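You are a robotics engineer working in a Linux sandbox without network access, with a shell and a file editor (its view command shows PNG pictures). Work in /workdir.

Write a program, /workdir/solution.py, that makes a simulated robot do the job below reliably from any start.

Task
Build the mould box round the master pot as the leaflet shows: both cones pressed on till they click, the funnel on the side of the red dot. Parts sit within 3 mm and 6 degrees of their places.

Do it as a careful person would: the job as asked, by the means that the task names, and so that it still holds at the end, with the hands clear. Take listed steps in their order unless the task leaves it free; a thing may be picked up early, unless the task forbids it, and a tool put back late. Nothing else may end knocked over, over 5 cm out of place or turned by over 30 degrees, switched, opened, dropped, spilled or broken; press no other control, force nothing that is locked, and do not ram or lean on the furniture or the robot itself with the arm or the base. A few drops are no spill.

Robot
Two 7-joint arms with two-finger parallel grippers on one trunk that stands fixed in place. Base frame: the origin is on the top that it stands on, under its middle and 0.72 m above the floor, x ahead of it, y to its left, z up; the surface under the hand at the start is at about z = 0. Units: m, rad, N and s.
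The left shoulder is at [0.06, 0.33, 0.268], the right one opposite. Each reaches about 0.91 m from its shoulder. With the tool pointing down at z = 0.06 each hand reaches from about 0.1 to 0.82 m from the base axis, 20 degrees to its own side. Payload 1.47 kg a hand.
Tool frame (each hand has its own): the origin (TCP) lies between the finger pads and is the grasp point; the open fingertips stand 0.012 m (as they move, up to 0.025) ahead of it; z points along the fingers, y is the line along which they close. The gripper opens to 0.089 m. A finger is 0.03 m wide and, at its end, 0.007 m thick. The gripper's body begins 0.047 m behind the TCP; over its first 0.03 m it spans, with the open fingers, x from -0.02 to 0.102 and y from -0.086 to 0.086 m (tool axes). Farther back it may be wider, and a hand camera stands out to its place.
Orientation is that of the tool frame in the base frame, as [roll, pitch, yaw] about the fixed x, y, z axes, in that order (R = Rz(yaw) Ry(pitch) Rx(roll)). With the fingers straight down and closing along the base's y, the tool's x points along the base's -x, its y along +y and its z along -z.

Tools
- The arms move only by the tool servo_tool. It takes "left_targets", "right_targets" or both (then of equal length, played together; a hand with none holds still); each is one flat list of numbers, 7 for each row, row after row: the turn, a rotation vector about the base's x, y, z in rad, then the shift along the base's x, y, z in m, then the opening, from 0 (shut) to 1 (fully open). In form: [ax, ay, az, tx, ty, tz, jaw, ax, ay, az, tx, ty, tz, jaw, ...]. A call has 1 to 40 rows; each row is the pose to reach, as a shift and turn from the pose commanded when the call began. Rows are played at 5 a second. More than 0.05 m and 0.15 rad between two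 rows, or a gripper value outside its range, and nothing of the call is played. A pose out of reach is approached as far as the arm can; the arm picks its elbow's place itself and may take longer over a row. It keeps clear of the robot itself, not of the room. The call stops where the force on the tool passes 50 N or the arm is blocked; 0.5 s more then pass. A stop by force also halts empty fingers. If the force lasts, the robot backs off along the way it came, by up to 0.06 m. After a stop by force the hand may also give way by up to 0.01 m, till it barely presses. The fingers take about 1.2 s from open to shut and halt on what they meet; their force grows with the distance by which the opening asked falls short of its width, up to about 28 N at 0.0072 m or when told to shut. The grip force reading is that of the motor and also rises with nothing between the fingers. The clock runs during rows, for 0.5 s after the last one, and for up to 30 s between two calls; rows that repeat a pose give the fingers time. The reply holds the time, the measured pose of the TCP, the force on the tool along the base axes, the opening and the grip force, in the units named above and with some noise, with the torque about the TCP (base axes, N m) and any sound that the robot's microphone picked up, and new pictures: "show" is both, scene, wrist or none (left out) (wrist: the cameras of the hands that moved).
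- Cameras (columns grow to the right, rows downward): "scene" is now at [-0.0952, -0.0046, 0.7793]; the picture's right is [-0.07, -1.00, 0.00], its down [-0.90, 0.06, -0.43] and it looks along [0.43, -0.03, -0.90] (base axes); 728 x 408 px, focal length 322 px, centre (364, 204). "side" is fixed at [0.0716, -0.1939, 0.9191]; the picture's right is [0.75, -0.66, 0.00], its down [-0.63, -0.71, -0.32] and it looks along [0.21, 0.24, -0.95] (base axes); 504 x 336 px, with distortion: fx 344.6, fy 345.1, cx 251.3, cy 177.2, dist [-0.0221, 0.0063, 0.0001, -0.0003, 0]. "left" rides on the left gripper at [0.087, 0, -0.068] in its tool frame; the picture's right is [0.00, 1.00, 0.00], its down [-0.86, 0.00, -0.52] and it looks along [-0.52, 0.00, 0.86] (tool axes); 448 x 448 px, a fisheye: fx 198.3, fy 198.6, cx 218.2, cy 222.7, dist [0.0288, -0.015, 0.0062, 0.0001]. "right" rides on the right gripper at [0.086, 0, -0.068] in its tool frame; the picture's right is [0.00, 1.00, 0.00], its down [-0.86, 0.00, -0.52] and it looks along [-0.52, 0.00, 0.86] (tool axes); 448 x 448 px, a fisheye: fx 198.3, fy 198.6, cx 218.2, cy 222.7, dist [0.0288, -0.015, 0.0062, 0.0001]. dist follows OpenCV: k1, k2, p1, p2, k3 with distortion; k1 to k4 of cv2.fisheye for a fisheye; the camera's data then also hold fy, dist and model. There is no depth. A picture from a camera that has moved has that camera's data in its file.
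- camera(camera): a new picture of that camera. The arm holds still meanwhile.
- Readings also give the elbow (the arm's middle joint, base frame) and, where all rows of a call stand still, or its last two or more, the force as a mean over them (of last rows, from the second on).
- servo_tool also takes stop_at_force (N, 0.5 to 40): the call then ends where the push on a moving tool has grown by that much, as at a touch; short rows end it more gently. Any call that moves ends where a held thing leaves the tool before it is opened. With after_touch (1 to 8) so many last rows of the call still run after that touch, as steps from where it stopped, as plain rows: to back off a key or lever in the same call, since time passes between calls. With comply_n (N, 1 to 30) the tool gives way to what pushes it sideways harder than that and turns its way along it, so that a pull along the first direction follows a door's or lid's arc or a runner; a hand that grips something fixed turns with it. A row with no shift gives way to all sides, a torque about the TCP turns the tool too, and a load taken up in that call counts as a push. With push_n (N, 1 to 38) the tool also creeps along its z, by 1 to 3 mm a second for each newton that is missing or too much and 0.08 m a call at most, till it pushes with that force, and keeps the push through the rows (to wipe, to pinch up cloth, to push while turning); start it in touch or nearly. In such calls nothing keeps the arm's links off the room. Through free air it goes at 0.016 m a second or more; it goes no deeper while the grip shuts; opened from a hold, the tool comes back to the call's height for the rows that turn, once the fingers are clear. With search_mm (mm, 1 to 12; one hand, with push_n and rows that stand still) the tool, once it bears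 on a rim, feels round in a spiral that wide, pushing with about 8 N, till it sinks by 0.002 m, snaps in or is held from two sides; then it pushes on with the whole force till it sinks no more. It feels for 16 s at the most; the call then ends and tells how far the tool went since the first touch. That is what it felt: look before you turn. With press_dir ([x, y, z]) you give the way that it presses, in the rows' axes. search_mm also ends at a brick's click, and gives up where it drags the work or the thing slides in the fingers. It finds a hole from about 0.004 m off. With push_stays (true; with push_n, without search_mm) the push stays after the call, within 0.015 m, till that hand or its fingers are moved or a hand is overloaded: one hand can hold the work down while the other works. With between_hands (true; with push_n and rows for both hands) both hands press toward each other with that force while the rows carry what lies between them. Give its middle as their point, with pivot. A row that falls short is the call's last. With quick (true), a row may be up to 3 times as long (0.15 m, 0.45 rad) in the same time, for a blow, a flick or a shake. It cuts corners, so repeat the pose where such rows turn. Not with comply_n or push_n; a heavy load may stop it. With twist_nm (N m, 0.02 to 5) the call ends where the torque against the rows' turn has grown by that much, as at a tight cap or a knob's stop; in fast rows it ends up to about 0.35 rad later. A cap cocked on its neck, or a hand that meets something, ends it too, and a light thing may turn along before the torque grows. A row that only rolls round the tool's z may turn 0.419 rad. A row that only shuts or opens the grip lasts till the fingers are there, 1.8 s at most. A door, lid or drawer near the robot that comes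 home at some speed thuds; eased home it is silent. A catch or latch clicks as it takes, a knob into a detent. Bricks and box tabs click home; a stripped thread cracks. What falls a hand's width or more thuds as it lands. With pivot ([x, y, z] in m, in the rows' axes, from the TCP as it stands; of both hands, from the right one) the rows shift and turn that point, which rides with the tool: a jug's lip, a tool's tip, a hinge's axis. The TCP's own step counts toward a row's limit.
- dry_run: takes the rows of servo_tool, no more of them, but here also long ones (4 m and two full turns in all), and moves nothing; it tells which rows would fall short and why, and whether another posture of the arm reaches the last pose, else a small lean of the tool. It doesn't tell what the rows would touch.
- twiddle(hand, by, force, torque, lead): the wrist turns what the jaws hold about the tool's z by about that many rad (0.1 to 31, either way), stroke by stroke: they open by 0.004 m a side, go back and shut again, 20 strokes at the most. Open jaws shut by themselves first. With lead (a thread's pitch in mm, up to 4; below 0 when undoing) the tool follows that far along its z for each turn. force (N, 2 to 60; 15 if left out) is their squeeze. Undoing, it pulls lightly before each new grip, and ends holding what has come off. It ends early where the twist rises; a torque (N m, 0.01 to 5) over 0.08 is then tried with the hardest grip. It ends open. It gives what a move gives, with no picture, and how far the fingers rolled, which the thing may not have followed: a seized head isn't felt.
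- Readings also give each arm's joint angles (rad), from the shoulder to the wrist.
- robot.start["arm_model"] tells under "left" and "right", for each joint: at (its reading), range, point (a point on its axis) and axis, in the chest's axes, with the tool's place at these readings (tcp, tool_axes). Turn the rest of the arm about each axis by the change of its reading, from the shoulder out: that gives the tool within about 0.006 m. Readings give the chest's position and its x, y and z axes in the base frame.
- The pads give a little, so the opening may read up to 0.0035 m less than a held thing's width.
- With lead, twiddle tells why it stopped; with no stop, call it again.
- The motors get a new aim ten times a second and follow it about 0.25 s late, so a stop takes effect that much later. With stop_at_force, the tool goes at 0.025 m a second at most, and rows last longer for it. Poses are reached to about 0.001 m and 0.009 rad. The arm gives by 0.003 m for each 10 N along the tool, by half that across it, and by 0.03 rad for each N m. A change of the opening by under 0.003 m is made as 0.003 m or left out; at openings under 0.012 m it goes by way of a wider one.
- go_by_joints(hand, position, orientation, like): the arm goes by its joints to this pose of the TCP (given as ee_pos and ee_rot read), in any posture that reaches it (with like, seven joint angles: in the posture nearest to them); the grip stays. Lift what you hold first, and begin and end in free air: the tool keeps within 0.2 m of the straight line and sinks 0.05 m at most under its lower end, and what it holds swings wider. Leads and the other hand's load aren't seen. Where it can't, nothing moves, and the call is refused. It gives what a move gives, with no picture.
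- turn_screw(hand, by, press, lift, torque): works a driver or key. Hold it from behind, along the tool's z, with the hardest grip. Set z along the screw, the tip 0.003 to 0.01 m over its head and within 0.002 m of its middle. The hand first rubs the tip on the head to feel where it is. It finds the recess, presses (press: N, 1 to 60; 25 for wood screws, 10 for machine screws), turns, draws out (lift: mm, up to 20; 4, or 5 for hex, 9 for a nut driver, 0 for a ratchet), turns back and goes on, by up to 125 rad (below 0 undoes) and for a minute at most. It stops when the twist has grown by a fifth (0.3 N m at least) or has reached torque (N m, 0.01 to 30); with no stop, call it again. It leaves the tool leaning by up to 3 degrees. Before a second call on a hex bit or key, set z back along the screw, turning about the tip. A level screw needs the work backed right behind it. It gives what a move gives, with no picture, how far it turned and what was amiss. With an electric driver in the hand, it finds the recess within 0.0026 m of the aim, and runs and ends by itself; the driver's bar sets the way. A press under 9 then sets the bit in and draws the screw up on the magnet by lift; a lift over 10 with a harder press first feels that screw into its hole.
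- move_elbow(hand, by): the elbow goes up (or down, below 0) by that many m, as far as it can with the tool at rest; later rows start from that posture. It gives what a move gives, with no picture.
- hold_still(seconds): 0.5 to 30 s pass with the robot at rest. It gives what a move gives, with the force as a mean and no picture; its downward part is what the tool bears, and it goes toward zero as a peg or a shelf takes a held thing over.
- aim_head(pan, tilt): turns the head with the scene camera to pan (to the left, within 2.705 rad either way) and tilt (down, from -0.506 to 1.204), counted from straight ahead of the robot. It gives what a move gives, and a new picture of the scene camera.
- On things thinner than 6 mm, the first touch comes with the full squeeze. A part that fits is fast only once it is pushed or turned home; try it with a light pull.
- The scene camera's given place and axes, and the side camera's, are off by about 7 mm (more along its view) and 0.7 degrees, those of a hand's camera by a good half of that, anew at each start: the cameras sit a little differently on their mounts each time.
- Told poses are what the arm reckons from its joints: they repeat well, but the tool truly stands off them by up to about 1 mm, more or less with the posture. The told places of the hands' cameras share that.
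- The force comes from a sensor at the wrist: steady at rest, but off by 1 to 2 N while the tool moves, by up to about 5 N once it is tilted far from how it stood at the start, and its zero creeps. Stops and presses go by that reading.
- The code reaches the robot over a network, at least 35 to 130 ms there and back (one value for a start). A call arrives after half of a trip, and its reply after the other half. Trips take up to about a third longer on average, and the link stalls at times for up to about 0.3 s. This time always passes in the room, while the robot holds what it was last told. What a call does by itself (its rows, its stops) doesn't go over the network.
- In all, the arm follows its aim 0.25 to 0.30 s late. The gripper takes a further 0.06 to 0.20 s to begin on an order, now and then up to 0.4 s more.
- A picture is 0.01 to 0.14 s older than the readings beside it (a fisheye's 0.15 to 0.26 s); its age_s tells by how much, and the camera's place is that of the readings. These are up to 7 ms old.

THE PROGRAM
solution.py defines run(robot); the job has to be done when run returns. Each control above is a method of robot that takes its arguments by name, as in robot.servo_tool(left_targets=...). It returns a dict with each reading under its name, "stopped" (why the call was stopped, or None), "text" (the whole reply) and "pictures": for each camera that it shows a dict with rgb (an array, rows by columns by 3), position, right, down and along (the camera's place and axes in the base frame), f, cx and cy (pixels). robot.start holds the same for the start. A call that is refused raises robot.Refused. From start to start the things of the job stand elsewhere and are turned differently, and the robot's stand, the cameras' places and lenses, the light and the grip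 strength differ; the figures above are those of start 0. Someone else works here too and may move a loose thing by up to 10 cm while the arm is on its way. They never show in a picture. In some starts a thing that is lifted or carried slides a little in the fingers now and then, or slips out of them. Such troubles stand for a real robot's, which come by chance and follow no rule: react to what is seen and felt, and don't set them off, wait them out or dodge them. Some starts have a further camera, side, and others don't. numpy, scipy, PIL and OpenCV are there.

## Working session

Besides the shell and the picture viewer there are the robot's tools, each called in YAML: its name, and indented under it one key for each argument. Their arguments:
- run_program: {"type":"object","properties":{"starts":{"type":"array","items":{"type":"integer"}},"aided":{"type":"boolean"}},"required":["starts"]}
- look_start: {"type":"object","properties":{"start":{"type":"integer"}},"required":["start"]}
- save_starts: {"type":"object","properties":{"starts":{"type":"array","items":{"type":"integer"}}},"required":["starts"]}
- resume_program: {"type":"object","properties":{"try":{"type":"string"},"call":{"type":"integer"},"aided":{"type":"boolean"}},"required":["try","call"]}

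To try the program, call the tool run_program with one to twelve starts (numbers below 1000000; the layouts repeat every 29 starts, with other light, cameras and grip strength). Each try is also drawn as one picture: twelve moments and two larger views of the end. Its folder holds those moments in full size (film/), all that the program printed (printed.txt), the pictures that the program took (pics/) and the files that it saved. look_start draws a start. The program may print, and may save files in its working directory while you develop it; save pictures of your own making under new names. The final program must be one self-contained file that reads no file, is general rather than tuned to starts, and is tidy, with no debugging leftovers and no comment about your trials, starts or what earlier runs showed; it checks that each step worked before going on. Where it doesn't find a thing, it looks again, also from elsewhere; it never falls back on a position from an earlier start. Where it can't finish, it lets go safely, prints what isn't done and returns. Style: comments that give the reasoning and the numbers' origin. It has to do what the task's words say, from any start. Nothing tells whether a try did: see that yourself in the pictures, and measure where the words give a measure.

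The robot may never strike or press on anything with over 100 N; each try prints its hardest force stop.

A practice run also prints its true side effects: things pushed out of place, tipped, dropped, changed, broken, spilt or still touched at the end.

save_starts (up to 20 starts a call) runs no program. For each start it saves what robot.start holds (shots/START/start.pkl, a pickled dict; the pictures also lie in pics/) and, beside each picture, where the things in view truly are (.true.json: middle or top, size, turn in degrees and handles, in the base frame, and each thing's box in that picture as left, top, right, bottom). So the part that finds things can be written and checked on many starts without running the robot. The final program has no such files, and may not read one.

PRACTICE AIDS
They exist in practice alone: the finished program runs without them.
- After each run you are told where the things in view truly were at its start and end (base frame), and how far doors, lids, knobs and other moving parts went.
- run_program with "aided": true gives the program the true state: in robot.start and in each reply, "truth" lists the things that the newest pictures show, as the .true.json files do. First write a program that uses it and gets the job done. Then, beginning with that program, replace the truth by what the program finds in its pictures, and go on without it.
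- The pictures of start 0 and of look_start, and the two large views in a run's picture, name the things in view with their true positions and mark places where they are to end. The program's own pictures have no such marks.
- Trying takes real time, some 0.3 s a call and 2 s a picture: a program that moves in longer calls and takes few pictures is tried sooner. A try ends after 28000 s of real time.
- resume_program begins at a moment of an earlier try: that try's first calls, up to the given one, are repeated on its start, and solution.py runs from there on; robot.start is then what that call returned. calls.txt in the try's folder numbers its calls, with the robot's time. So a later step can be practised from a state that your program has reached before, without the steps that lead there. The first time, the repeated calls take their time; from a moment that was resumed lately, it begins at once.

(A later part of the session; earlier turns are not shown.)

```bash
cd /workdir && cat src/b_vision.py
```

```text
# --------------------------------------------------------------------------- pictures

# Channels, as weights of red, green and blue; they are linear across a blurred edge.  Where
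# the weights add up to zero they ignore grey things and shadows.  The pale bridge needs a
# share of brightness too, to stand out from the yellow walls, but none on its shaded faces.
CHANNELS = {"blue": (-0.5, -0.5, 1), "green": (-0.5, 1, -0.5), "red": (1, -0.5, -0.5),
            "yellow": (-0.5, 1, -0.5), "teal": (-1, 0.5, 0.5), "brass": (0.5, 0.5, -1),
            "sage": (-0.7, 1.7, -0.7), "olive": (0, 1.2, -1.2), "wood": (0.7, 0, -0.7),
            "dark": (-1 / 3,) * 3, "light": (1 / 3,) * 3}
IN_SHADE = {"sage": "olive"}
# Colour classes after white balance: hue from, hue to (degrees), saturation from, to.
CLASSES = {"blue": (200, 240, 0.36, 1), "green": (100, 150, 0.33, 1), "red": (345, 372, 0.5, 1),
           "yellow": (39.5, 60, 0.46, 1), "teal": (143, 198, 0.2, 1), "brass": (36, 54, 0.42, 1),
           "sage": (58, 112, 0.045, 0.3), "wood": (22, 39, 0.24, 0.6)}


class View:
    """A picture and its camera.  A hand's camera is placed by its `mount` on the tool."""

    def __init__(self, picture, tool=None, mount=None, opening=None):
        axes = np.stack([picture[key] for key in ("right", "down", "along")], 1)
        told = frame(picture["position"], Rotation.from_matrix(axes).as_rotvec())
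        self.pose = told if tool is None else tool @ mount
        self.tool, self.opening = tool, opening
        self.focal = np.array([picture["f"], picture.get("fy", picture["f"])])
        self.centre = np.array([picture["cx"], picture["cy"]])
        self.bend = picture["dist"] if picture.get("model") == "fisheye" else None
        rgb = picture["rgb"].astype(np.float32)
        self.size = np.array(rgb.shape[1::-1])
        self.rgb = rgb * (190 / self._white(rgb)).astype(np.float32)
        self._channels, self._hsv = {}, None

    def _white(self, rgb):
        """The table is the brightest large surface, and grey: it gives the white balance."""
        pixels = rgb[:int(len(rgb) * 0.75):2, ::2].reshape(-1, 3)
        pixels = pixels[np.ptp(pixels, axis=1) < 0.3 * pixels.max(1)]
        bright = pixels.mean(1)
        return np.median(pixels[bright >= 0.65 * np.percentile(bright, 93)], axis=0)

    @property
    def eye(self):
        return self.pose[:3, 3]

    def _stretch(self, angle):
        return 1 + sum(k * angle ** (2 * i + 2) for i, k in enumerate(self.bend))

    def pixels(self, points, pose=None):
        pose = self.pose if pose is None else pose
        local = (points - pose[:3, 3]) @ pose[:3, :3]
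        if self.bend is None:
            scale = 1 / np.maximum(local[..., 2], 1e-6)
        else:
            radius = norm(local[..., :2]) + 1e-12
            angle = np.arctan2(radius, local[..., 2])
            scale = angle * self._stretch(angle) / radius
        return self.centre + self.focal * local[..., :2] * scale[..., None]

    def rays(self, pixels):
        flat = (pixels - self.centre) / self.focal
        radius = norm(flat)[..., None] + 1e-12
        if self.bend is None:
            angle = np.arctan(radius)
        else:
            angle = radius
            for _ in range(5):
                angle = radius / self._stretch(angle)
        return np.concatenate([flat / radius * np.sin(angle), np.cos(angle)], -1) @ self.pose[:3, :3].T

    def on_level(self, pixels, height):
        """Where the pixels' rays meet a level plane."""
        rays = self.rays(pixels)
        return self.eye + rays * ((height - self.eye[2]) / np.minimum(rays[..., 2:], -1e-3))

    def shows(self, points):
        """Which points lie in the picture, and not behind the camera's own gripper."""
        pixels = self.pixels(points)
        inside = ((pixels > 2) & (pixels < self.size - 3)).all(-1)
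        if self.bend is not None:
            inside &= norm(pixels - self.size / 2) < self.size[0] / 2 - 7
        if self.tool is not None:
            back = inverse(self.tool)
            eye = carry(back, self.eye)
            # The soft pads stand about a millimetre farther out than the reading says.
            boxes, margin = gripper_boxes(self.opening + 2 * MM)[:9], np.array([0.7, 0, 0.7]) * MM
            enter, leave = box_span(eye, (carry(back, points) - eye)[..., None, :],
                                    boxes[:, 0] - margin, boxes[:, 1] + margin)
            inside &= ~((enter < leave) & (enter < 1) & (leave > 0)).any(-1)
        return inside

    def channel(self, tint):
        if tint not in self._channels:
            self._channels[tint] = self.rgb @ np.float32(CHANNELS[tint])
        return self._channels[tint]

    def mask(self, tint):
        """The pixels of a colour class."""
        if self._hsv is None:
            smooth = cv2.GaussianBlur(self.rgb, (0, 0), 0.7 if self.bend is None else 1.0)
            self._hsv = cv2.cvtColor(smooth, cv2.COLOR_RGB2HSV).transpose(2, 0, 1)
        hue, saturation, value = self._hsv
        first, last, least, most = CLASSES[tint]
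        darkest = 80 if tint == "sage" else 30      # below that, grain makes up colours
        return (((hue - first) % 360 <= last - first) & (saturation >= least)
                & (saturation <= most) & (value > darkest))

    def sample(self, image, points):
        """An image's values at a 2-D array of points in space."""
        return sample(image, self.pixels(points))

    def outlines(self, pixels, things):
        """Which pixels lie on the boxes of some things, widened by what their poses may be off."""
        rays, hit = self.rays(pixels), np.zeros(pixels.shape[:-1], bool)
        for shape, pose in things:
            eye = carry(inverse(pose), self.eye)
            margin = MM + 0.01 * norm(eye)
            enter, leave = box_span(eye, rays @ pose[:3, :3], shape.low - margin, shape.high + margin)
            hit |= (enter < leave) & (leave > 0)
        return hit

    def blobs(self, tint, height, smallest, largest, known=()):
        """Patches of a colour, off the known things, with an area between two bounds (m^2).

        Each is returned as its pixels' points on the level of `height`.
        """
        mask = self.mask(tint).astype(np.uint8)
        mask[mask > 0] = ~self.outlines(np.argwhere(mask)[:, ::-1], known)
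        mask = cv2.morphologyEx(mask, cv2.MORPH_CLOSE, np.ones((3, 3), np.uint8))
        count, labels, stats, centres = cv2.connectedComponentsWithStats(mask)
        found = []
        for label in range(1, count):
            centre = self.on_level(centres[label], height)
            pixel = norm(np.cross(*(self.rays(centres[label] + np.eye(2)) - self.rays(centres[label]))))
            area = stats[label, cv2.CC_STAT_AREA] * pixel * norm(centre - self.eye) ** 2
            if smallest < area < largest and stats[label, cv2.CC_STAT_AREA] > 5:
                found.append(self.on_level(np.argwhere(labels == label)[:, ::-1], height))
        return found


def sample(image, pixels, smoothness=cv2.INTER_LINEAR):
    pixels = np.clip(pixels, -10, 2000).astype(np.float32)
    return cv2.remap(image.astype(np.float32, copy=False), pixels[..., 0], pixels[..., 1], smoothness,
                     borderMode=cv2.BORDER_REPLICATE)


# --------------------------------------------------------------------------- fitting outlines

# A right fit has a merit of 0.6 to 0.9, or from 0.4 on where the fingers hide much of a small
# part.  A fit to half of a part comes to about 0.4, one to something else to about 0.2.
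POOR_FIT, FAIR_FIT, GOOD_FIT = 0.28, 0.42, 0.5


def find_edges(view, tint, points, tangents, outward, reach):
    """Seek each model edge up to `reach` pixels across itself.

    Returns the pixels found, the directions of search and which edges were found.
    """
    pixels = view.pixels(points)
    along = unit(view.pixels(points + 1e-4 * tangents) - pixels)
    across = along[:, ::-1] * [1, -1]
    across *= np.where(((view.pixels(points + 1e-4 * outward) - pixels) * across).sum(1) < 0, -1, 1)[:, None]
    steps = np.arange(-reach - 2, reach + 2.01, 0.5)
    line = pixels[:, None] + steps[:, None] * across[:, None]
    profiles = [np.mean([sample(view.channel(name), line + k * along[:, None], cv2.INTER_CUBIC)
                         for k in (-1, 0, 1)], axis=0) for name in {tint, IN_SHADE.get(tint, tint)}]
    # The channel falls on leaving the shape; the steepest fall near the model's edge wins.
    fall = (-2 * gaussian_filter1d(profiles, 1.5, axis=2, order=1)).max(0)
    before, here, after = fall[:, 2:-4], fall[:, 3:-3], fall[:, 4:-2]
    merit = np.where((here >= before) & (here > after), here, 0) * np.exp(-0.7 * (steps[3:-3] / reach) ** 2)
    best = np.arange(len(points)), merit.argmax(1)
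    before, here, after = before[best], here[best], after[best]
    offset = steps[3:-3][best[1]] + 0.25 * np.clip((before - after) / (before - 2 * here + after - 1e-9), -1, 1)
    return pixels + offset[:, None] * across, across, (merit[best] > 0) & (here > 1.8)


def coloured(shape, points):
    """Which of a shape's points have its colour: of the pin, only the head."""
    return points[:, 2] > (39 * MM if shape is PIN else -np.inf)


def seen_edges(view, shape, pose, others, reach):
    """Match a shape's unhidden edges: (model points, pixels, directions, found, on the silhouette)."""
    eye = carry(inverse(pose), view.eye)
    matches = []
    for kind, (tint, points, tangents, outward) in enumerate(shape.edges(eye)):
        # Test a point just off the edge: it must be in sight, and for a silhouette
        # nothing of the same colour may lie behind it.
        aside = unit(np.cross(tangents, eye - points))
        aside *= np.sign((aside * outward).sum(1))[:, None]
        probe = points + (aside * norm(points - eye)[:, None] / 200 if kind == 0 else unit(eye - points) * MM)
        probe = carry(pose, probe)
        keep = view.shows(probe) & coloured(shape, points)
        for other, place in [(shape, pose), *others]:
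            if not keep.any():
                break
            back = inverse(place)
            origin, points_there = carry(back, view.eye), carry(back, probe[keep])
            slack = 0 if place is pose else 3 * MM      # what the shape stands on does not hide it
            hidden = other.blocks(origin, points_there + unit(origin - points_there) * slack)
            if kind == 0 and other.tint == tint:
                hidden |= other.blocks(origin, points_there, beyond=True)
            keep[keep] = ~hidden
        if keep.any():
            directions = np.array([tangents[keep], outward[keep]]) @ pose[:3, :3].T
            found = find_edges(view, tint, carry(pose, points[keep]), *directions, reach)
            matches.append((points[keep], *found, np.full(keep.sum(), kind == 0)))
    return [np.concatenate(column) for column in zip(*matches)] if matches else None


class Fit:
    """Fit parameters so that shapes' edges lie on the pictures' edges.

    layout(x) lists (shape, pose) and lens(x), if given, is the camera's mount.
    `doubt` holds the parameters' standard deviations about zero, their prior value.
    Shading makes a silhouette look up to a pixel larger or smaller all round; this `swell`
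    is fitted too, lest it be taken for distance.  The result has x, the first shape's
    pose, the `count` of edge points, and their `merit`, from 0 to 1 for a perfect match.
    """

    def __init__(self, views, layout, doubt, reaches, others=(), lens=None):
        self.layout, self.lens, self.doubt = layout, lens, np.array(doubt, float)
        self.x, self.swell = np.zeros(len(doubt)), 0.0
        for reach in reaches:
            self.matches = self._match(views, others, reach)
            if not self.matches:
                break
            self.found, self.outer = (np.concatenate([match[k] for match in self.matches]) for k in (-2, -1))
            for _ in range(3):
                self._improve(max(0.35, reach / 4))
        self.pose = layout(self.x)[0][1]
        self.count = self.merit = 0
        if self.matches:
            self.count, self.merit = len(self.found), np.mean(self.found / (1 + (self._misses(self.x) / 0.5) ** 2))

    def _match(self, views, others, reach):
        things, matches = self.layout(self.x), []
        for view in views:
            if self.lens:
                view.pose = view.tool @ self.lens(self.x)
            for i, thing in enumerate(things):
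                match = seen_edges(view, *thing, [*others, *things[:i], *things[i + 1:]], reach)
                if match:
                    matches.append((view, i, *match))
        return matches

    def _misses(self, x):
        things = self.layout(x)
        lens = self.lens(x) if self.lens else None
        return self.swell * self.outer + np.concatenate([
            ((view.pixels(carry(things[i][1], points), view.tool @ lens if self.lens else None) - pixels)
             * across).sum(1) for view, i, points, pixels, across, *_ in self.matches])

    def _improve(self, scale):
        """One Gauss-Newton step with Cauchy weights; an edge counts as good to 0.5 pixels."""
        miss, doubt = self._misses(self.x), np.append(self.doubt, 0.25)
        slopes = [(self._misses(self.x + step) - miss) * 1e3 for step in np.diag(self.doubt) * 1e-3]
        slopes, state = np.stack([*slopes, self.outer * doubt[-1]], 1), np.append(self.x, self.swell)
        weight = self.found / (1 + (miss / scale) ** 2) / 0.5 ** 2
        normal = slopes.T @ (slopes * weight[:, None]) + np.eye(len(state))
        state -= doubt * np.linalg.solve(normal, slopes.T @ (weight * miss) + state / doubt)
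        self.x, self.swell = state[:-1], state[-1]


def fit_free(views, shape, guess, shift, turn, reaches, others=(), axes=np.eye(3)):
    """Fit one shape that may be off its guess by `shift` along and `turn` about three axes."""
    doubt = np.maximum([*np.broadcast_to(shift, 3), *np.broadcast_to(turn, 3)], 1e-6)

    def fit_from(start, reaches):
        middle = carry(start, shape.middle)
        return Fit(views, lambda x: [(shape, shifted(turned(start, axes @ x[3:], middle), axes @ x[:3]))],
                   doubt, reaches, others)

    fit = fit_from(guess, reaches)
    if shape is BRIDGE:
        # Its outline is the same end for end; only the 24 points round the funnel's hole tell.
        # Each point that is seen counts for or against, so a hole out of sight does no harm.
        other = fit_from(fit.pose @ spot(yaw=np.pi), reaches[-1:])
        if other.count * (other.merit - FAIR_FIT) > fit.count * (fit.merit - FAIR_FIT) + 4:
            return other
    return fit


# --------------------------------------------------------------------------- the rough map

def grid_on(origin, first, second, spans, pitch):
    """Points on a plane: rows run along `second`, columns along `first`."""
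    columns, rows = (np.arange(low, high, pitch) for low, high in spans)
    return np.asarray(origin) + columns[None, :, None] * first + rows[:, None, None] * second


def best_match(image, template):
    _, score, _, corner = cv2.minMaxLoc(cv2.matchTemplate(image, template, cv2.TM_CCOEFF_NORMED))
    return score, corner[::-1]


def find_plate(view):
    """The plate's pose from its pattern on the table: dark, with a light boss and a red dot."""
    pitch = 4 * MM
    table = grid_on(UP * PLATE_TOP, level(0), level(np.pi / 2), ((-0.05, 0.8), (-0.7, 0.7)), pitch)
    image = np.dstack([np.minimum(-view.sample(view.channel("dark"), table), 170),
                       view.sample(view.channel("red"), table)])
    best = 0.55, None
    for yaw in np.arange(0, 360, 5) * DEG:
        x, y, _ = grid_on((0, 0, 0), level(-yaw), level(np.pi / 2 - yaw), ((-0.104, 0.105),) * 2, pitch).T
        dark = (np.abs(x) < PLATE.high[0]) & (np.abs(y) < PLATE.high[1]) & (np.hypot(x, y) > BOSS.depth)
        template = np.dstack([170 - 110 * dark.T, 150 * (np.hypot(x - 77.5 * MM, y) < 11 * MM).T])
        score, (row, column) = best_match(image, template.astype(np.float32))
        if score > best[0]:
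            best = score, spot(*table[row, column, :2] + 0.104, 0, yaw)
    return best[1]


def find_rack(view, plate):
    """The rack's pose: where its walls cover the yellow and the teal best."""
    masks = {shape: cv2.GaussianBlur(view.mask(shape.tint).astype(np.float32), (0, 0), 1.5)
             for shape in (LONG_WALL, SHORT_WALL)}
    face = grid_on((0, 0, 0), level(0), UP, ((-0.058, 0.06), (0.045, 0.085)), 0.0128).reshape(-1, 3)

    def cover(pose):
        return np.mean([view.sample(masks[shape], carry(pose @ slot, face)[None]) for shape, slot in RACK_SLOTS])

    guesses = [spot(*points.mean(0)[:2], 0, yaw) @ spot(y=-0.055)
               for points in view.blobs("teal", 0.06, 8e-4, 300e-4)
               for yaw in np.arange(0, 360, 15) * DEG if norm(points.mean(0) - plate[:3, 3]) < 0.45]
    if not guesses:
        return None
    best = max(guesses, key=cover)
    for step in np.repeat([0.02, 0.01, 0.005, 0.0025], 3):
        best = max((best @ spot(x * step, y * step, 0, yaw * step * 8)
                    for x, y, yaw in itertools.product((0, -1, 1), repeat=3)), key=cover)
    return best if cover(best) > 0.45 else None


# The leaflet (420 x 295 mm) leans back by 30 degrees.  Its frame lies in the middle of its
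# lower edge, with x pointing behind it.  Its drawings: mm to the right, mm up the sheet,
# half width, half height, darkness.
LEAFLET_UP = np.array([0.5, 0.0, 0.866])
LEAFLET_DRAWINGS = [(-102, 50, 42, 32, 0.7), (100, 47, 46, 37, 0.75), (-152, 220, 38, 24, 0.75),
                    *((right, 220, 38, 24, 0.45) for right in (-51, 50, 151)),
                    *((right, 125, 30, 24, 0.35) for right in (-152, -51, 50, 151))]
LEAFLET = Shape([(210, 0), (210, 295)], None, 4)
LEAFLET_SHEET = frame(turn=(0, 30 * DEG, 0)) @ spot(yaw=np.pi / 2)


def find_leaflet(view, plate):
    """The leaflet's pose: where its sheet would have to stand to show its drawings so."""
    pitch = 7 * MM
    right, up, _ = grid_on((0, 0, 0), level(0), level(np.pi / 2), ((-210, 211), (0, 260)), pitch / MM).T
    template = sum(dark * (np.hypot((right - x) / a, (up - y) / b) < 1) for x, y, a, b, dark in LEAFLET_DRAWINGS)
    template = cv2.GaussianBlur(template.T.astype(np.float32), (0, 0), 0.8)
    darkness = cv2.GaussianBlur(view.channel("dark"), (0, 0), 1.2)
    best = 0.45, None
    for ahead, yaw in itertools.product(np.arange(0.08, 0.36, 0.005), np.arange(-15, 16, 2.5) * DEG):
        pose = spot(plate[0, 3] + ahead, plate[1, 3], 0, yaw)
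        sheet = carry(pose, grid_on((0, 0, 0), level(-np.pi / 2), LEAFLET_UP, ((-0.45, 0.45), (0, 0.26)), pitch))
        score, (_, column) = best_match(view.sample(darkness, sheet), template)
        if score > best[0]:
            best = score, spot(*sheet[0, column + template.shape[1] // 2], yaw)
    return best[1]


# --------------------------------------------------------------------------- loose parts

# The usual ways in which a part rests, as its lean (degrees), the most likely first, and the
# bounds of the area of its colour (cm^2).
RESTS = {CONE: [95, 0], POT: [0], PIN: [90], FUNNEL: [0, 65], BRIDGE: [0],
         LONG_WALL: [0], SHORT_WALL: [0], HOLDER: [0]}
AREAS = {CONE: (0.4, 8), POT: (6, 45), PIN: (0.5, 9), FUNNEL: (3.5, 25), BRIDGE: (8, 80),
         LONG_WALL: (7, 250), SHORT_WALL: (7, 250), HOLDER: (10, 70)}


def colour_centre(shape):
    return UP * {PIN: 50 * MM, FUNNEL: 28 * MM}.get(shape, shape.middle[2])


def resting(shape, lean, yaw, floor=0.0):
    """The part at rest, with the centre of its colour above the origin."""
    pose = spot(yaw=yaw) @ frame(turn=(0, lean * DEG, 0)) @ frame(-colour_centre(shape))
    return raised(pose, floor - carry(pose, shape.ridges[:, 0])[:, 2].min())


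def along_axis(point, axis):
    """The pose of a round part with its z along an axis, and the spin that `resting` would give it."""
    return spot(*point, azimuth(axis)) @ frame(turn=(0, np.arccos(np.clip(axis[2], -1, 1)), 0))


def main_axis(blob):
    return azimuth(np.linalg.eigh(np.cov(blob[:, :2].T))[1][:, 1])


def covers(view, shape, pose, blob):
    """The share of a blob's pixels that the shape accounts for."""
    back = inverse(pose)
    points = view.on_level(view.pixels(blob[::len(blob) // 150 + 1]), -0.001)
    return shape.blocks(carry(back, view.eye), carry(back, points)).mean()


def pin_axis(views, head, axes, doubt=3.5 * MM):
    """Along which of some axes a pin points to its head.  The steel shaft is as grey as the table,
    so its edges are faint, but it shows as a streak that is lighter or darker than both its sides."""
    def streak(view, axis):
        across = unit(np.cross(axis, view.eye - head))
        strip = grid_on(head, across, -axis, ((-3.5 * MM - doubt, 3.5 * MM + doubt), (0.014, 0.046)), 0.7 * MM)
        strip = view.sample(view.channel("light"), strip)
        sides = np.array([strip[:, 5:-5] - strip[:, :-10], strip[:, 5:-5] - strip[:, 10:]])
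        return max(np.sqrt(np.maximum((sign * sides).min(0), 0)).mean(0).max() for sign in (1, -1))

    return max(axes, key=lambda axis: sum(streak(view, axis) for view in views))


def identify(view, shape, blob, floor, others):
    """Try each usual rest and each direction of a part on a blob; returns the best fit."""
    pixel = view.pixels(blob).mean(0)
    pixel_size = norm(blob.mean(0) - view.eye) / view.focal[0]
    reach = np.clip(0.3 * shape.radius / pixel_size, 3, 12)
    directions, doubt = np.arange(0, 360, 30) * DEG, 0.3
    if shape is PIN:
        axis = pin_axis([view], view.on_level(pixel, floor + PIN.depth), map(level, np.arange(0, 360, 1.5) * DEG))
        directions, doubt = [azimuth(axis)], 0.01
    if not shape.spun:      # an oblong part lies along the blob's main axis
        directions = [main_axis(blob) + turn for turn in (0, 0.1, -0.1)]

    def fit(guess, reaches):
        found = fit_free([view], shape, guess, (0.01, 0.01, 0), (0, 0, doubt), reaches, others)
        found.merit *= covers(view, shape, found.pose, blob) * (found.count > 8)
        return found

    fits = []
    for lean in RESTS[shape]:
        for yaw in [0] if shape.spun and lean == 0 else directions:
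            pose = resting(shape, lean, yaw, floor)
            centre = carry(pose, colour_centre(shape))
            fits.append(fit(shifted(pose, view.on_level(pixel, centre[2]) - centre), [reach, 3]))
    fits.sort(key=lambda found: -found.merit)
    return max((fit(found.pose, [3, 2]) for found in fits[:4]), key=lambda found: found.merit)


def rough_poses(views, patches, shape, others):
    """Poses in which a part about fills a patch of pixels in each of several pictures.

    A random search: many guesses wander, in ever smaller steps, to where the part's points
    show its colour (or may be hidden) and the patches' sight lines meet the part's box.
    """
    chance = np.random.default_rng(0)
    points = shape.skin[coloured(shape, shape.skin)] - colour_centre(shape)
    low, high, points = points.min(0), points.max(0), chance.choice(points, 120)
    across = [np.eye(3) - np.outer(ray, ray) for ray in map(View.rays, views, [patch.mean(0) for patch in patches])]
    centre = np.linalg.solve(sum(across), sum(part @ view.eye for part, view in zip(across, views)))
    tall = [thing for thing in others if thing[0] not in (PLATE, RACK, BOSS, PEG)]
    evidence = []
    for view, patch in zip(views, patches):
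        grid = np.stack(np.meshgrid(*map(np.arange, view.size)), -1)
        distance = norm(centre - view.eye)
        hidden = view.outlines(grid, tall) | ~view.shows(view.eye + view.rays(grid) * distance)
        gaps = [cv2.distanceTransform(np.uint8(~mask), cv2.DIST_L2, 3) for mask in (view.mask(shape.tint), hidden)]
        evidence.append((view, np.minimum(gaps[0], gaps[1] + 1) * distance / view.focal[0],
                         view.rays(chance.choice(patch, 80))))

    def cost(turns, places):
        cloud = points @ turns.transpose(0, 2, 1) + places[:, None]
        total = np.maximum(-cloud[..., 2].min(1), 0)
        for view, gap, rays in evidence:
            enter, leave = box_span((view.eye - places)[:, None] @ turns, rays @ turns, low, high)
            total += sample(gap, view.pixels(cloud)).mean(1) + np.clip(enter - leave, 0, 0.4 * shape.radius).mean(1)
        return total

    turns, places = Rotation.random(500, random_state=0).as_matrix(), np.tile(centre, (500, 1))
    costs = cost(turns, places)
    for step in np.geomspace(0.3, 0.01, 90):
        new_turns = Rotation.from_rotvec(chance.normal(0, step, places.shape)).as_matrix() @ turns
        new_places = places + chance.normal(0, step * 0.5 * shape.radius, places.shape)
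        new_costs = cost(new_turns, new_places)
        better = new_costs < costs
        turns[better], places[better], costs[better] = new_turns[better], new_places[better], new_costs[better]
        kept = np.argsort(costs)[:max(40, int(len(costs) * 0.96))]
        turns, places, costs = turns[kept], places[kept], costs[kept]
    poses = []
    for turn, place in zip(turns, places):      # keep those that differ by more than half turns
        axes = [2] if shape.spun else [0, 1, 2]
        if all(np.abs((turn * pose[:3, :3]).sum(0))[axes].min() < 0.95 for pose in poses):
            poses.append(frame(place, Rotation.from_matrix(turn).as_rotvec()))
    return [pose @ frame(turn=(flip, 0, 0)) @ frame(-colour_centre(shape)) for pose in poses[:4] for flip in (0, np.pi)]


def identify_tumbled(views, blobs, shape, likely, others):
    """Find a part's pose, whatever it is, from a blob in each of several pictures; returns the fit.

    The `likely` poses, such as its seat, win unless another fits clearly better.
    """
    def fit(guess, shift, turn, reaches, bonus):
        found = fit_free(views, shape, guess, shift, turn, reaches, others)
        cover = np.mean([covers(view, shape, found.pose, blob) for view, blob in zip(views, blobs)])
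        sunk = carry(found.pose, shape.ridges[:, 0])[:, 2].min() < -5 * MM
        found.merit *= cover * bonus * (found.count > 20 and not sunk)
        return found

    patches = [view.pixels(blob) for view, blob in zip(views, blobs)]
    fits = [fit(pose, 0.005, 0.1, [8, 5, 3, 2], 1) for pose in rough_poses(views, patches, shape, others)]
    if shape is PIN:        # its head is as long as it is thick: only the shaft tells how it lies
        axis, scatter = np.zeros(3), np.random.default_rng(0).normal(size=(800, 3))
        for spread_out, doubt in ((1, 3.5 * MM), (0.2, MM), (0.05, MM)):
            head = carry(max(fits, key=lambda found: found.merit).pose, colour_centre(PIN))
            axis = pin_axis(views, head, unit(axis + spread_out * scatter), doubt)
            fits = [fit(along_axis(head, axis) @ frame(-colour_centre(PIN)), 0.002, 0.005, [4, 3, 2], 1)]
    best = max(fits + [fit(pose, 0.001, 0.01, [4, 3, 2], 1.15) for pose in likely], key=lambda found: found.merit)
    trace("   tumbled:", np.round([found.merit for found in fits], 2), show(best.pose))  #DBG
    if shape.spun:
        best.pose = along_axis(best.pose[:3, 3], best.pose[:3, 2])
    return best
```

```bash
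cd /workdir && cat src/c_arm.py src/c_bench.py
```

```text
# --------------------------------------------------------------------------- the arms

class Trouble(Exception):
    """Something did not go as planned; the message says what."""


# A picture with nothing usable in it can leave the sums without data: that is trouble too.
MISHAPS = (Trouble, ArithmeticError, IndexError, ValueError, cv2.error)


class Link:
    """The robot and its latest readings."""

    def __init__(self, robot):
        self.robot, self.readings = robot, dict(robot.start)
        self.clicked = False        # a cone was heard to snap on, and not to pop off since

    def call(self, control, **arguments):
        try:
            reply = getattr(self.robot, control)(**arguments)
        except self.robot.Refused as refusal:
            raise Trouble(f"{control} was refused ({refusal})") from refusal
        if control != "dry_run":
            self.readings.update(reply)
        heard = str(reply.get("heard"))
        self.clicked = "snap" in heard or self.clicked and "pop" not in heard
        trace_call(self, control, arguments, reply)  #DBG
        return reply

    def picture(self, camera):
        return self.call("camera", camera=camera)["pictures"][camera]


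ROW_SHIFT, ROW_TURN, MOST_ROWS = 0.04, 0.125, 40     # a row may make 0.05 m and 0.15 rad at most
HAND_CAMERA = frame((0.0865, 0, -0.068), (0, -31.1 * DEG, 0)) @ spot(yaw=np.pi / 2)     # as described
# From the arm model: shoulder to elbow to wrist, the angle of the forearm's axis to that line,
# and the way on from the wrist, first across the tool's z and then along it, to the TCP.
UPPER_ARM, FOREARM, FOREARM_CRANK, WRIST_LINK, WRIST_BEHIND = 0.298, 0.351, 12.7 * DEG, 0.076, 0.247
GRIPPER_CORNERS = np.array([(0, 40, -15), (0, -40, -15), (55, 0, -75)]) * MM     # fingers and camera

# A held part: its pose in the tool frame, and the fingers' opening when they took it.
Load = namedtuple("Load", "shape held width")


def line(start, end, shift=ROW_SHIFT, turn=ROW_TURN):
    """Poses from just after `start` to `end`, a row apart."""
    count = max(1, int(np.ceil((apart(start, end) / (shift, turn)).max())))
    return [between(start, end, (k + 1) / count) for k in range(count)]


class Arm:
    """One arm, moved by absolute poses, with its fingers and its camera."""

    def __init__(self, link, name):
        self.link, self.name = link, name
        self.side = 1 if name == "left" else -1
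        self.shoulder = np.array([0.06, 0.33 * self.side, 0.268])
        # Parked, the arm points outward: above everything on the table, out of the scene
        # camera's way, and with its elbow and its shoulder's housing turned from the work.
        self.park = tool_pose((-0.03, 0.84 * self.side, 0.34), 1.75 * self.side)
        self.ready = tool_pose((0.36, 0.33 * self.side, 0.33), 0)
        self.mount = HAND_CAMERA
        self.jaw = 1.0
        self.aim = None         # the pose last commanded, unless a stop has replaced it
        self.load = None

    def reading(self, key):
        return np.array(self.link.readings[f"{self.name}_{key}"], float)

    @property
    def pose(self):
        return frame(self.reading("ee_pos"), Rotation.from_euler("xyz", self.reading("ee_rot")).as_rotvec())

    @property
    def opening(self):
        return float(self.reading("opening"))

    @property
    def is_pressing(self):
        return self.aim is not None and apart(self.aim, self.pose)[0] > 2 * MM

    def rows(self, base, path):
        """The servo's flat list; turns beyond half a turn carry on without a jump."""
        rows, last = [], np.zeros(3)
        for pose in path:
            turn = turn_between(base, pose)
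            last = min(turn, turn - 2 * np.pi * unit(turn), key=lambda choice: norm(choice - last))
            rows += [*last, *(pose[:3, 3] - base[:3, 3]), self.jaw]
        return {f"{self.name}_targets": [float(number) for number in rows]}

    def play(self, path, **options):
        """Follow poses that are a row apart; returns why it stopped, if it did."""
        base = self.pose
        if self.is_pressing:
            # Rows count from the commanded pose, which lies deeper while the tool presses.
            base, path = self.aim, line(self.aim, path[0]) + path[1:]
        while path:
            count = sum(1 for _ in itertools.takewhile(lambda pose: apart(base, pose)[1] < 2.8, path[:MOST_ROWS]))
            reply = self.link.call("servo_tool", **self.rows(base, path[:count]), **options)
            base, path = path[count - 1], path[count:]
            stopped = reply["stopped"] or ("out of reach" if "out of reach" in reply["text"] else None)
            self.aim = None if stopped else base
            if self.load and (abs(self.opening - self.load.width) > 3 * MM or "left the tool" in str(stopped)):
                raise Trouble("it slipped")
            if stopped:
                return stopped
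        return None

    def follow(self, path):
        """Move through free air, where any stop is a mishap."""
        stopped = self.play(path)
        if apart(self.pose, path[-1])[0] > (0.003 if stopped else 0.01):
            raise Trouble(f"the {self.name} arm did not get there ({stopped})")

    def move(self, target, shift=ROW_SHIFT):
        self.follow(line(self.pose, target, shift))

    def settle(self, target):
        """Friction leaves the arm up to a millimetre off, as its readings show: make that up."""
        for _ in range(3):
            if (apart(self.pose, target) < (0.3 * MM, 0.003)).all():
                break
            self.move(target)

    def feel(self, target, force, shift=3 * MM):
        """Move slowly till the target or a touch; tells whether it touched."""
        return bool(self.play(line(self.pose, target, shift), stop_at_force=force))

    def grip(self, opening):
        """Open or shut.  Pressure is taken off first, or the freed tool would spring ahead."""
        if self.is_pressing:
            self.play([self.pose] * 2)
        self.jaw = float(np.clip(opening / FULL_OPENING, 0, 1))
        self.play([self.pose] * 2)

    def look(self):
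        """A picture from this hand; it waits a moment, as pictures are up to 0.26 s old."""
        self.play([self.pose])
        trace_look(self)  #DBG
        return View(self.link.picture(self.name), self.pose, self.mount, self.opening)

    def reaches(self, *legs):
        """Ask the robot whether it could follow some paths in turn from where it stands."""
        stride = sum(map(len, legs)) // (MOST_ROWS - len(legs)) + 1
        path = [pose for leg in legs for pose in leg[::-stride][::-1]]
        try:
            return "every row is in reach" in self.link.call("dry_run", **self.rows(self.pose, path))["text"]
        except Trouble:
            return False

    def is_wound_up(self):
        """Whether the servo has let the elbow sink aside or flipped the wrist."""
        _, _, upper_twist, _, twist, bend, _ = self.reading("joint angles")
        _, plain_twist, *_ = self.posture(self.pose)
        return abs(upper_twist) > 1.1 or abs(twist * -self.side - plain_twist) > 1.2 or bend < 0.1

    def is_near(self, pose):
        return apart(self.pose, pose)[0] < 0.02

    def go_plainly(self, pose):
        """Go by the joints to a pose with the fingers down, into the posture with the elbow straight up.

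        The servo would share such a wide swing between two joints, and so twist the elbow aside.
        """
        self.aim = None
        self.link.call("go_by_joints", hand=self.name, position=pose[:3, 3].tolist(),
                       orientation=Rotation.from_matrix(pose[:3, :3]).as_euler("xyz").tolist(),
                       like=[-self.side * float(self.polar(pose)[1]), -0.2, 0, 1.9, 0, 1.4, 0])
        if not self.is_near(pose):
            raise Trouble(f"the {self.name} arm was stopped on its way")

    def polar(self, tool):
        """A tool pose as radius and bearing from the shoulder, height, roll, and two leans.

        The roll is the heading less the bearing.  It is about what the last joint has to
        give, so a move that changes it evenly never winds that joint past its stop.
        """
        offset, heading = tool[:3, 3] - self.shoulder, azimuth(upright(tool)[:3, 0])
        return np.array([norm(offset[:2]), azimuth(offset), tool[2, 3], wrap(heading - azimuth(offset)),
                         *carry(spot(yaw=-heading), lean_turn(tool))[:2]])

    def swing(self, start, end):
        """Poses a row apart on an arc round the shoulder, flattened toward the room's wall."""
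        first, last = self.polar(start), self.polar(end)
        if apart(start, self.pose)[1] < 1e-6:       # near half a turn, only the joint tells which way round
            joint = self.side * self.reading("joint angles")[6]
            first[3] = joint + wrap(first[3] - joint)
        poses = []
        for radius, bearing, height, roll, *lean in np.linspace(first, last, 60):
            position = self.shoulder * (1, 1, 0) + radius * level(bearing) + UP * height
            position[0] = min(position[0], max(start[0, 3], end[0, 3], 0.42))
            poses.append(spot(*position, bearing + roll) @ frame(turn=(*lean, 0)) @ FINGERS_DOWN)
        rows = np.cumsum([0] + [(apart(*pair) / (ROW_SHIFT, ROW_TURN)).max() for pair in zip(poses, poses[1:])])
        marks = np.interp(np.linspace(0, rows[-1], int(rows[-1]) + 2)[1:], rows, np.arange(60))
        return [between(poses[int(mark)], poses[min(int(mark) + 1, 59)], mark % 1) for mark in marks]

    def posture(self, tool):
        """The arm with its elbow up: the wrist's place from the shoulder, and the last three joints."""
        fingers = tool[:3, 2]
        wrist = last_joint = carry(tool, -UP * WRIST_BEHIND) - self.shoulder
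        for _ in range(3):
            reach, out = norm(wrist), level(azimuth(wrist))
            cosine = (reach ** 2 + FOREARM ** 2 - UPPER_ARM ** 2) / (2 * reach * FOREARM)
            slope = np.arcsin(wrist[2] / reach) - np.arccos(np.clip(cosine, -1, 1)) - FOREARM_CRANK
            forearm = out * np.cos(slope) + UP * np.sin(slope)
            link = unit(forearm - (forearm @ fingers) * fingers)
            wrist = last_joint - WRIST_LINK * link
        hinge, elbow = unit(np.cross(forearm, fingers)), np.cross(UP, out)
        twist = np.arctan2(np.cross(elbow, hinge) @ forearm, elbow @ hinge)
        return wrist, twist, np.arccos(forearm @ fingers), np.arctan2(link @ tool[:3, 1], link @ tool[:3, 0])

    def strain(self, tool):
        """How awkward a pose is: 0 is easy, from 3 on it is hardly reached.

        The wrist can be 0.63 m from the shoulder at most, its joints end at about 3 rad, and it
        flips when straight.  The robot keeps a wrist 0.2 m from the axes of both pedestals, a
        gripper 0.11 m, and both of them 0.1 m from the trunk's.
        """
        wrist, twist, bend, roll = self.posture(tool)
        own, other = self.shoulder[:2], self.shoulder[:2] * (1, -1)
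        hand, joint = carry(tool, GRIPPER_CORNERS)[:, :2], carry(tool, -UP * WRIST_BEHIND)[:2]
        excess = [(norm(wrist) - 0.59) / 0.015, (abs(twist) - 1.6) / 0.3, (abs(roll) - 2.2) / 0.4,
                  (0.45 - bend) / 0.15, (bend - 2.1) / 0.15,
                  (0.25 - norm(joint - own)) / 0.016, (0.26 - norm(own + wrist[:2] - other)) / 0.02,
                  (0.135 - min(norm(hand - own).min(), norm(hand - other).min())) / 0.008,
                  (0.115 - norm(hand).min()) / 0.01, (0.15 - norm(joint)) / 0.015]
        return np.maximum(excess, 0).sum()


# --------------------------------------------------------------------------- the map

# How well a loose thing is known: as a patch of colour, by a fit, or by a fit from above.
# From the side, a lying cone can have the outline of a standing one.
GLIMPSED, FITTED, SURE = range(3)


class Loose:
    """A loose thing as last seen."""

    def __init__(self, shape, pose, grade=GLIMPSED):
        self.shape, self.pose, self.grade = shape, pose, grade

    @property
    def centre(self):
        return carry(self.pose, colour_centre(self.shape))


KIT = {LONG_WALL: 2, SHORT_WALL: 2, POT: 1, BRIDGE: 1, FUNNEL: 1, CONE: 2, PIN: 1, HOLDER: 1}
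# Things that show a part's colour too, if only as a fringe.
ALIKE = {PIN: (RACK, LONG_WALL), HOLDER: (RACK, LONG_WALL, PIN), BRIDGE: (POT, *WALLS),
         LONG_WALL: (PIN,), SHORT_WALL: (POT,)}
# Pads and fingers are steered by close measurement and may pass nearer than the rest.
LEEWAY = np.array([5, 5, 3, 3] + [0] * 9) * MM
LEAST_ROOM = 5.5 * MM
SILL = 0.37             # the room's wall is 0.42 m behind the plate's middle; its sill juts out


class Bench:
    """What is known of the table: the fixed things, the parts built in, the loose things."""

    def __init__(self):
        self.plate = self.rack = self.leaflet = None
        self.built = {}         # by step: (shape, its pose in the plate's frame)
        self.loose = []
        self.tumbled = set()    # the shapes of which one may lie in any way at all

    def on_plate(self):
        """What stands on the plate, in its frame."""
        return [(BOSS, np.eye(4)), *((PEG, peg) for peg in PEGS), *self.built.values()]

    def things(self, without=None):
        """Everything as (shape, pose)."""
        things = [(COLUMN, spot(x, y)) for x, y in ((0, 0), (0.06, 0.33), (0.06, -0.33))]
        if self.plate is not None:
            things += [(PLATE, self.plate), *((shape, self.plate @ seat) for shape, seat in self.on_plate())]
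        if self.rack is not None:
            things.append((RACK, self.rack))
        if self.leaflet is not None:
            things.append((LEAFLET, self.leaflet @ LEAFLET_SHEET))
        return things + [(thing.shape, thing.pose) for thing in self.loose if thing is not without]

    def of(self, shape):
        return [thing for thing in self.loose if thing.shape is shape]

    def free_slots(self, shape):
        """The poses in the rack's empty slots for a wall."""
        slots = [self.rack @ slot for wall, slot in RACK_SLOTS if wall is shape]
        return [slot for slot in slots
                if all(apart(thing.pose, slot)[0] > 0.02 or thing.grade < SURE for thing in self.of(shape))]

    def gaps(self, pose, boxes, things):
        """How far each of some boxes is from the table, the room's wall and the things."""
        gaps, back = np.minimum(lowest_points(pose, boxes), AMPLE), inverse(pose)
        if self.plate is not None:
            gaps = np.minimum(gaps, self.plate[0, 3] + SILL + lowest_points(pose, boxes, level(np.pi)))
        for shape, place in things:
            if box_distances(boxes, carry(back @ place, shape.middle)).min() < shape.radius + AMPLE:
                gaps = np.minimum(gaps, clearances(inverse(place) @ pose, boxes, shape.skin))
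        return gaps

    def crowding(self, tool, opening, things):
        """A cost that grows as the gripper nears things: 0 with room to spare, inf without room."""
        room = self.gaps(tool, gripper_boxes(opening), things) + LEEWAY
        return np.inf if room.min() < LEAST_ROOM else np.maximum(1 - room / 0.014, 0).sum() * 2

    def floor_under(self, point):
        """The height of the level surface at a point: table, plate, boss or rack."""
        levels = [shape.high[2] for shape, pose in ((PLATE, self.plate), (BOSS, self.plate), (RACK, self.rack))
                  if pose is not None and (np.abs(carry(inverse(pose), point)[:2]) < shape.high[:2]).all()]
        return max(levels, default=0.0)

    def blobs(self, view, shape):
        """The patches of a part's colour that nothing well known accounts for."""
        known = [thing for thing in self.things() if thing[0] in (LEAFLET, *ALIKE.get(shape, ()))]
        known += [(other, self.plate @ seat) for other, seat in (RED_DOT, *self.built.values())
                  if other.tint == shape.tint]
        known += [(shape, thing.pose) for thing in self.of(shape) if thing.grade == SURE]
        height = carry(resting(shape, RESTS[shape][0], 0), colour_centre(shape))[2]
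        blobs = view.blobs(shape.tint, height, *np.array(AREAS[shape]) * 1e-4, known)
        # Beyond these bounds lie the floor, the neighbouring kit and the side table.
        return [blob for blob in blobs
                if abs(blob[:, 1].mean() - self.plate[1, 3]) < 0.47 and -0.03 < blob[:, 0].mean() < 0.75]

    def survey(self, view):
        """Bring the loose things up to date with a picture."""
        for shape, count in KIT.items():
            if shape in WALLS and shape not in self.tumbled:
                continue
            self.loose = [thing for thing in self.loose if not (thing.shape is shape and self.misses(view, thing))]
            for blob in sorted(self.blobs(view, shape), key=len):
                new = self.sighting(view, shape, blob)
                same = [old for old in self.of(shape)
                        if old.grade < SURE and norm(new.centre - old.centre) < max(shape.radius * 0.6, 0.014)]
                if all(new.grade >= old.grade for old in same):
                    self.loose = [thing for thing in self.loose if thing not in same] + [new]
            # With all parts of a kind accounted for, older fits and mere glimpses are mistakes.
            count -= sum(other is shape for other, _ in self.built.values())
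            ranked = sorted(self.of(shape)[::-1], key=lambda thing: -thing.grade)
            if sum(thing.grade > GLIMPSED for thing in ranked) >= count:
                self.loose = [thing for thing in self.loose if thing not in ranked[count:]]

    def sighting(self, view, shape, blob):
        """Fit a patch that is near and well inside the picture; just note any other."""
        pixels = view.pixels(blob)
        floor = self.floor_under(view.on_level(pixels.mean(0), 0.025))
        pose = resting(shape, RESTS[shape][0], main_axis(blob), floor)
        centre = carry(pose, colour_centre(shape))
        glimpse = Loose(shape, shifted(pose, view.on_level(pixels.mean(0), centre[2]) - centre))
        ring = glimpse.centre + 0.7 * shape.radius * np.array([level(k * np.pi / 4) for k in range(8)])
        if (shape in WALLS or view.bend is None or not view.shows(ring).all()
                or norm(glimpse.centre - view.eye) > 0.15 + 4 * shape.radius):
            return glimpse
        fit = identify(view, shape, blob, floor, self.round_about(shape))
        if fit.merit < POOR_FIT:
            return glimpse
        steep = unit(view.eye - glimpse.centre)[2] > np.cos(22 * DEG)
        if steep: trace_fit("sure", fit)  #DBG
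        sure = steep and fit.merit > GOOD_FIT and shape not in self.tumbled
        return Loose(shape, fit.pose, SURE if sure else FITTED)

    def round_about(self, shape):
        """Everything but the loose things that might be the very part that is being looked for."""
        doubtful = [thing.pose for thing in self.loose
                    if thing.grade == GLIMPSED or thing.shape is shape and thing.grade < SURE]
        return [thing for thing in self.things() if not any(thing[1] is pose for pose in doubtful)]

    def misses(self, view, thing):
        """Whether a close picture gives a clear sight of a thing's place, and hardly of its colour."""
        if view.bend is None or norm(thing.centre - view.eye) > 0.3:
            return False
        skin = thing.shape.skin[coloured(thing.shape, thing.shape.skin)]
        points = carry(thing.pose, 0.7 * skin[::len(skin) // 40 + 1] + 0.3 * colour_centre(thing.shape))
        clear = view.shows(points)
        for shape, pose in self.things(without=thing):
            clear &= ~shape.blocks(carry(inverse(pose), view.eye), carry(inverse(pose), points))
        return clear.mean() > 0.5 and view.sample(view.mask(thing.shape.tint), points[None, clear]).mean() < 0.15
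```

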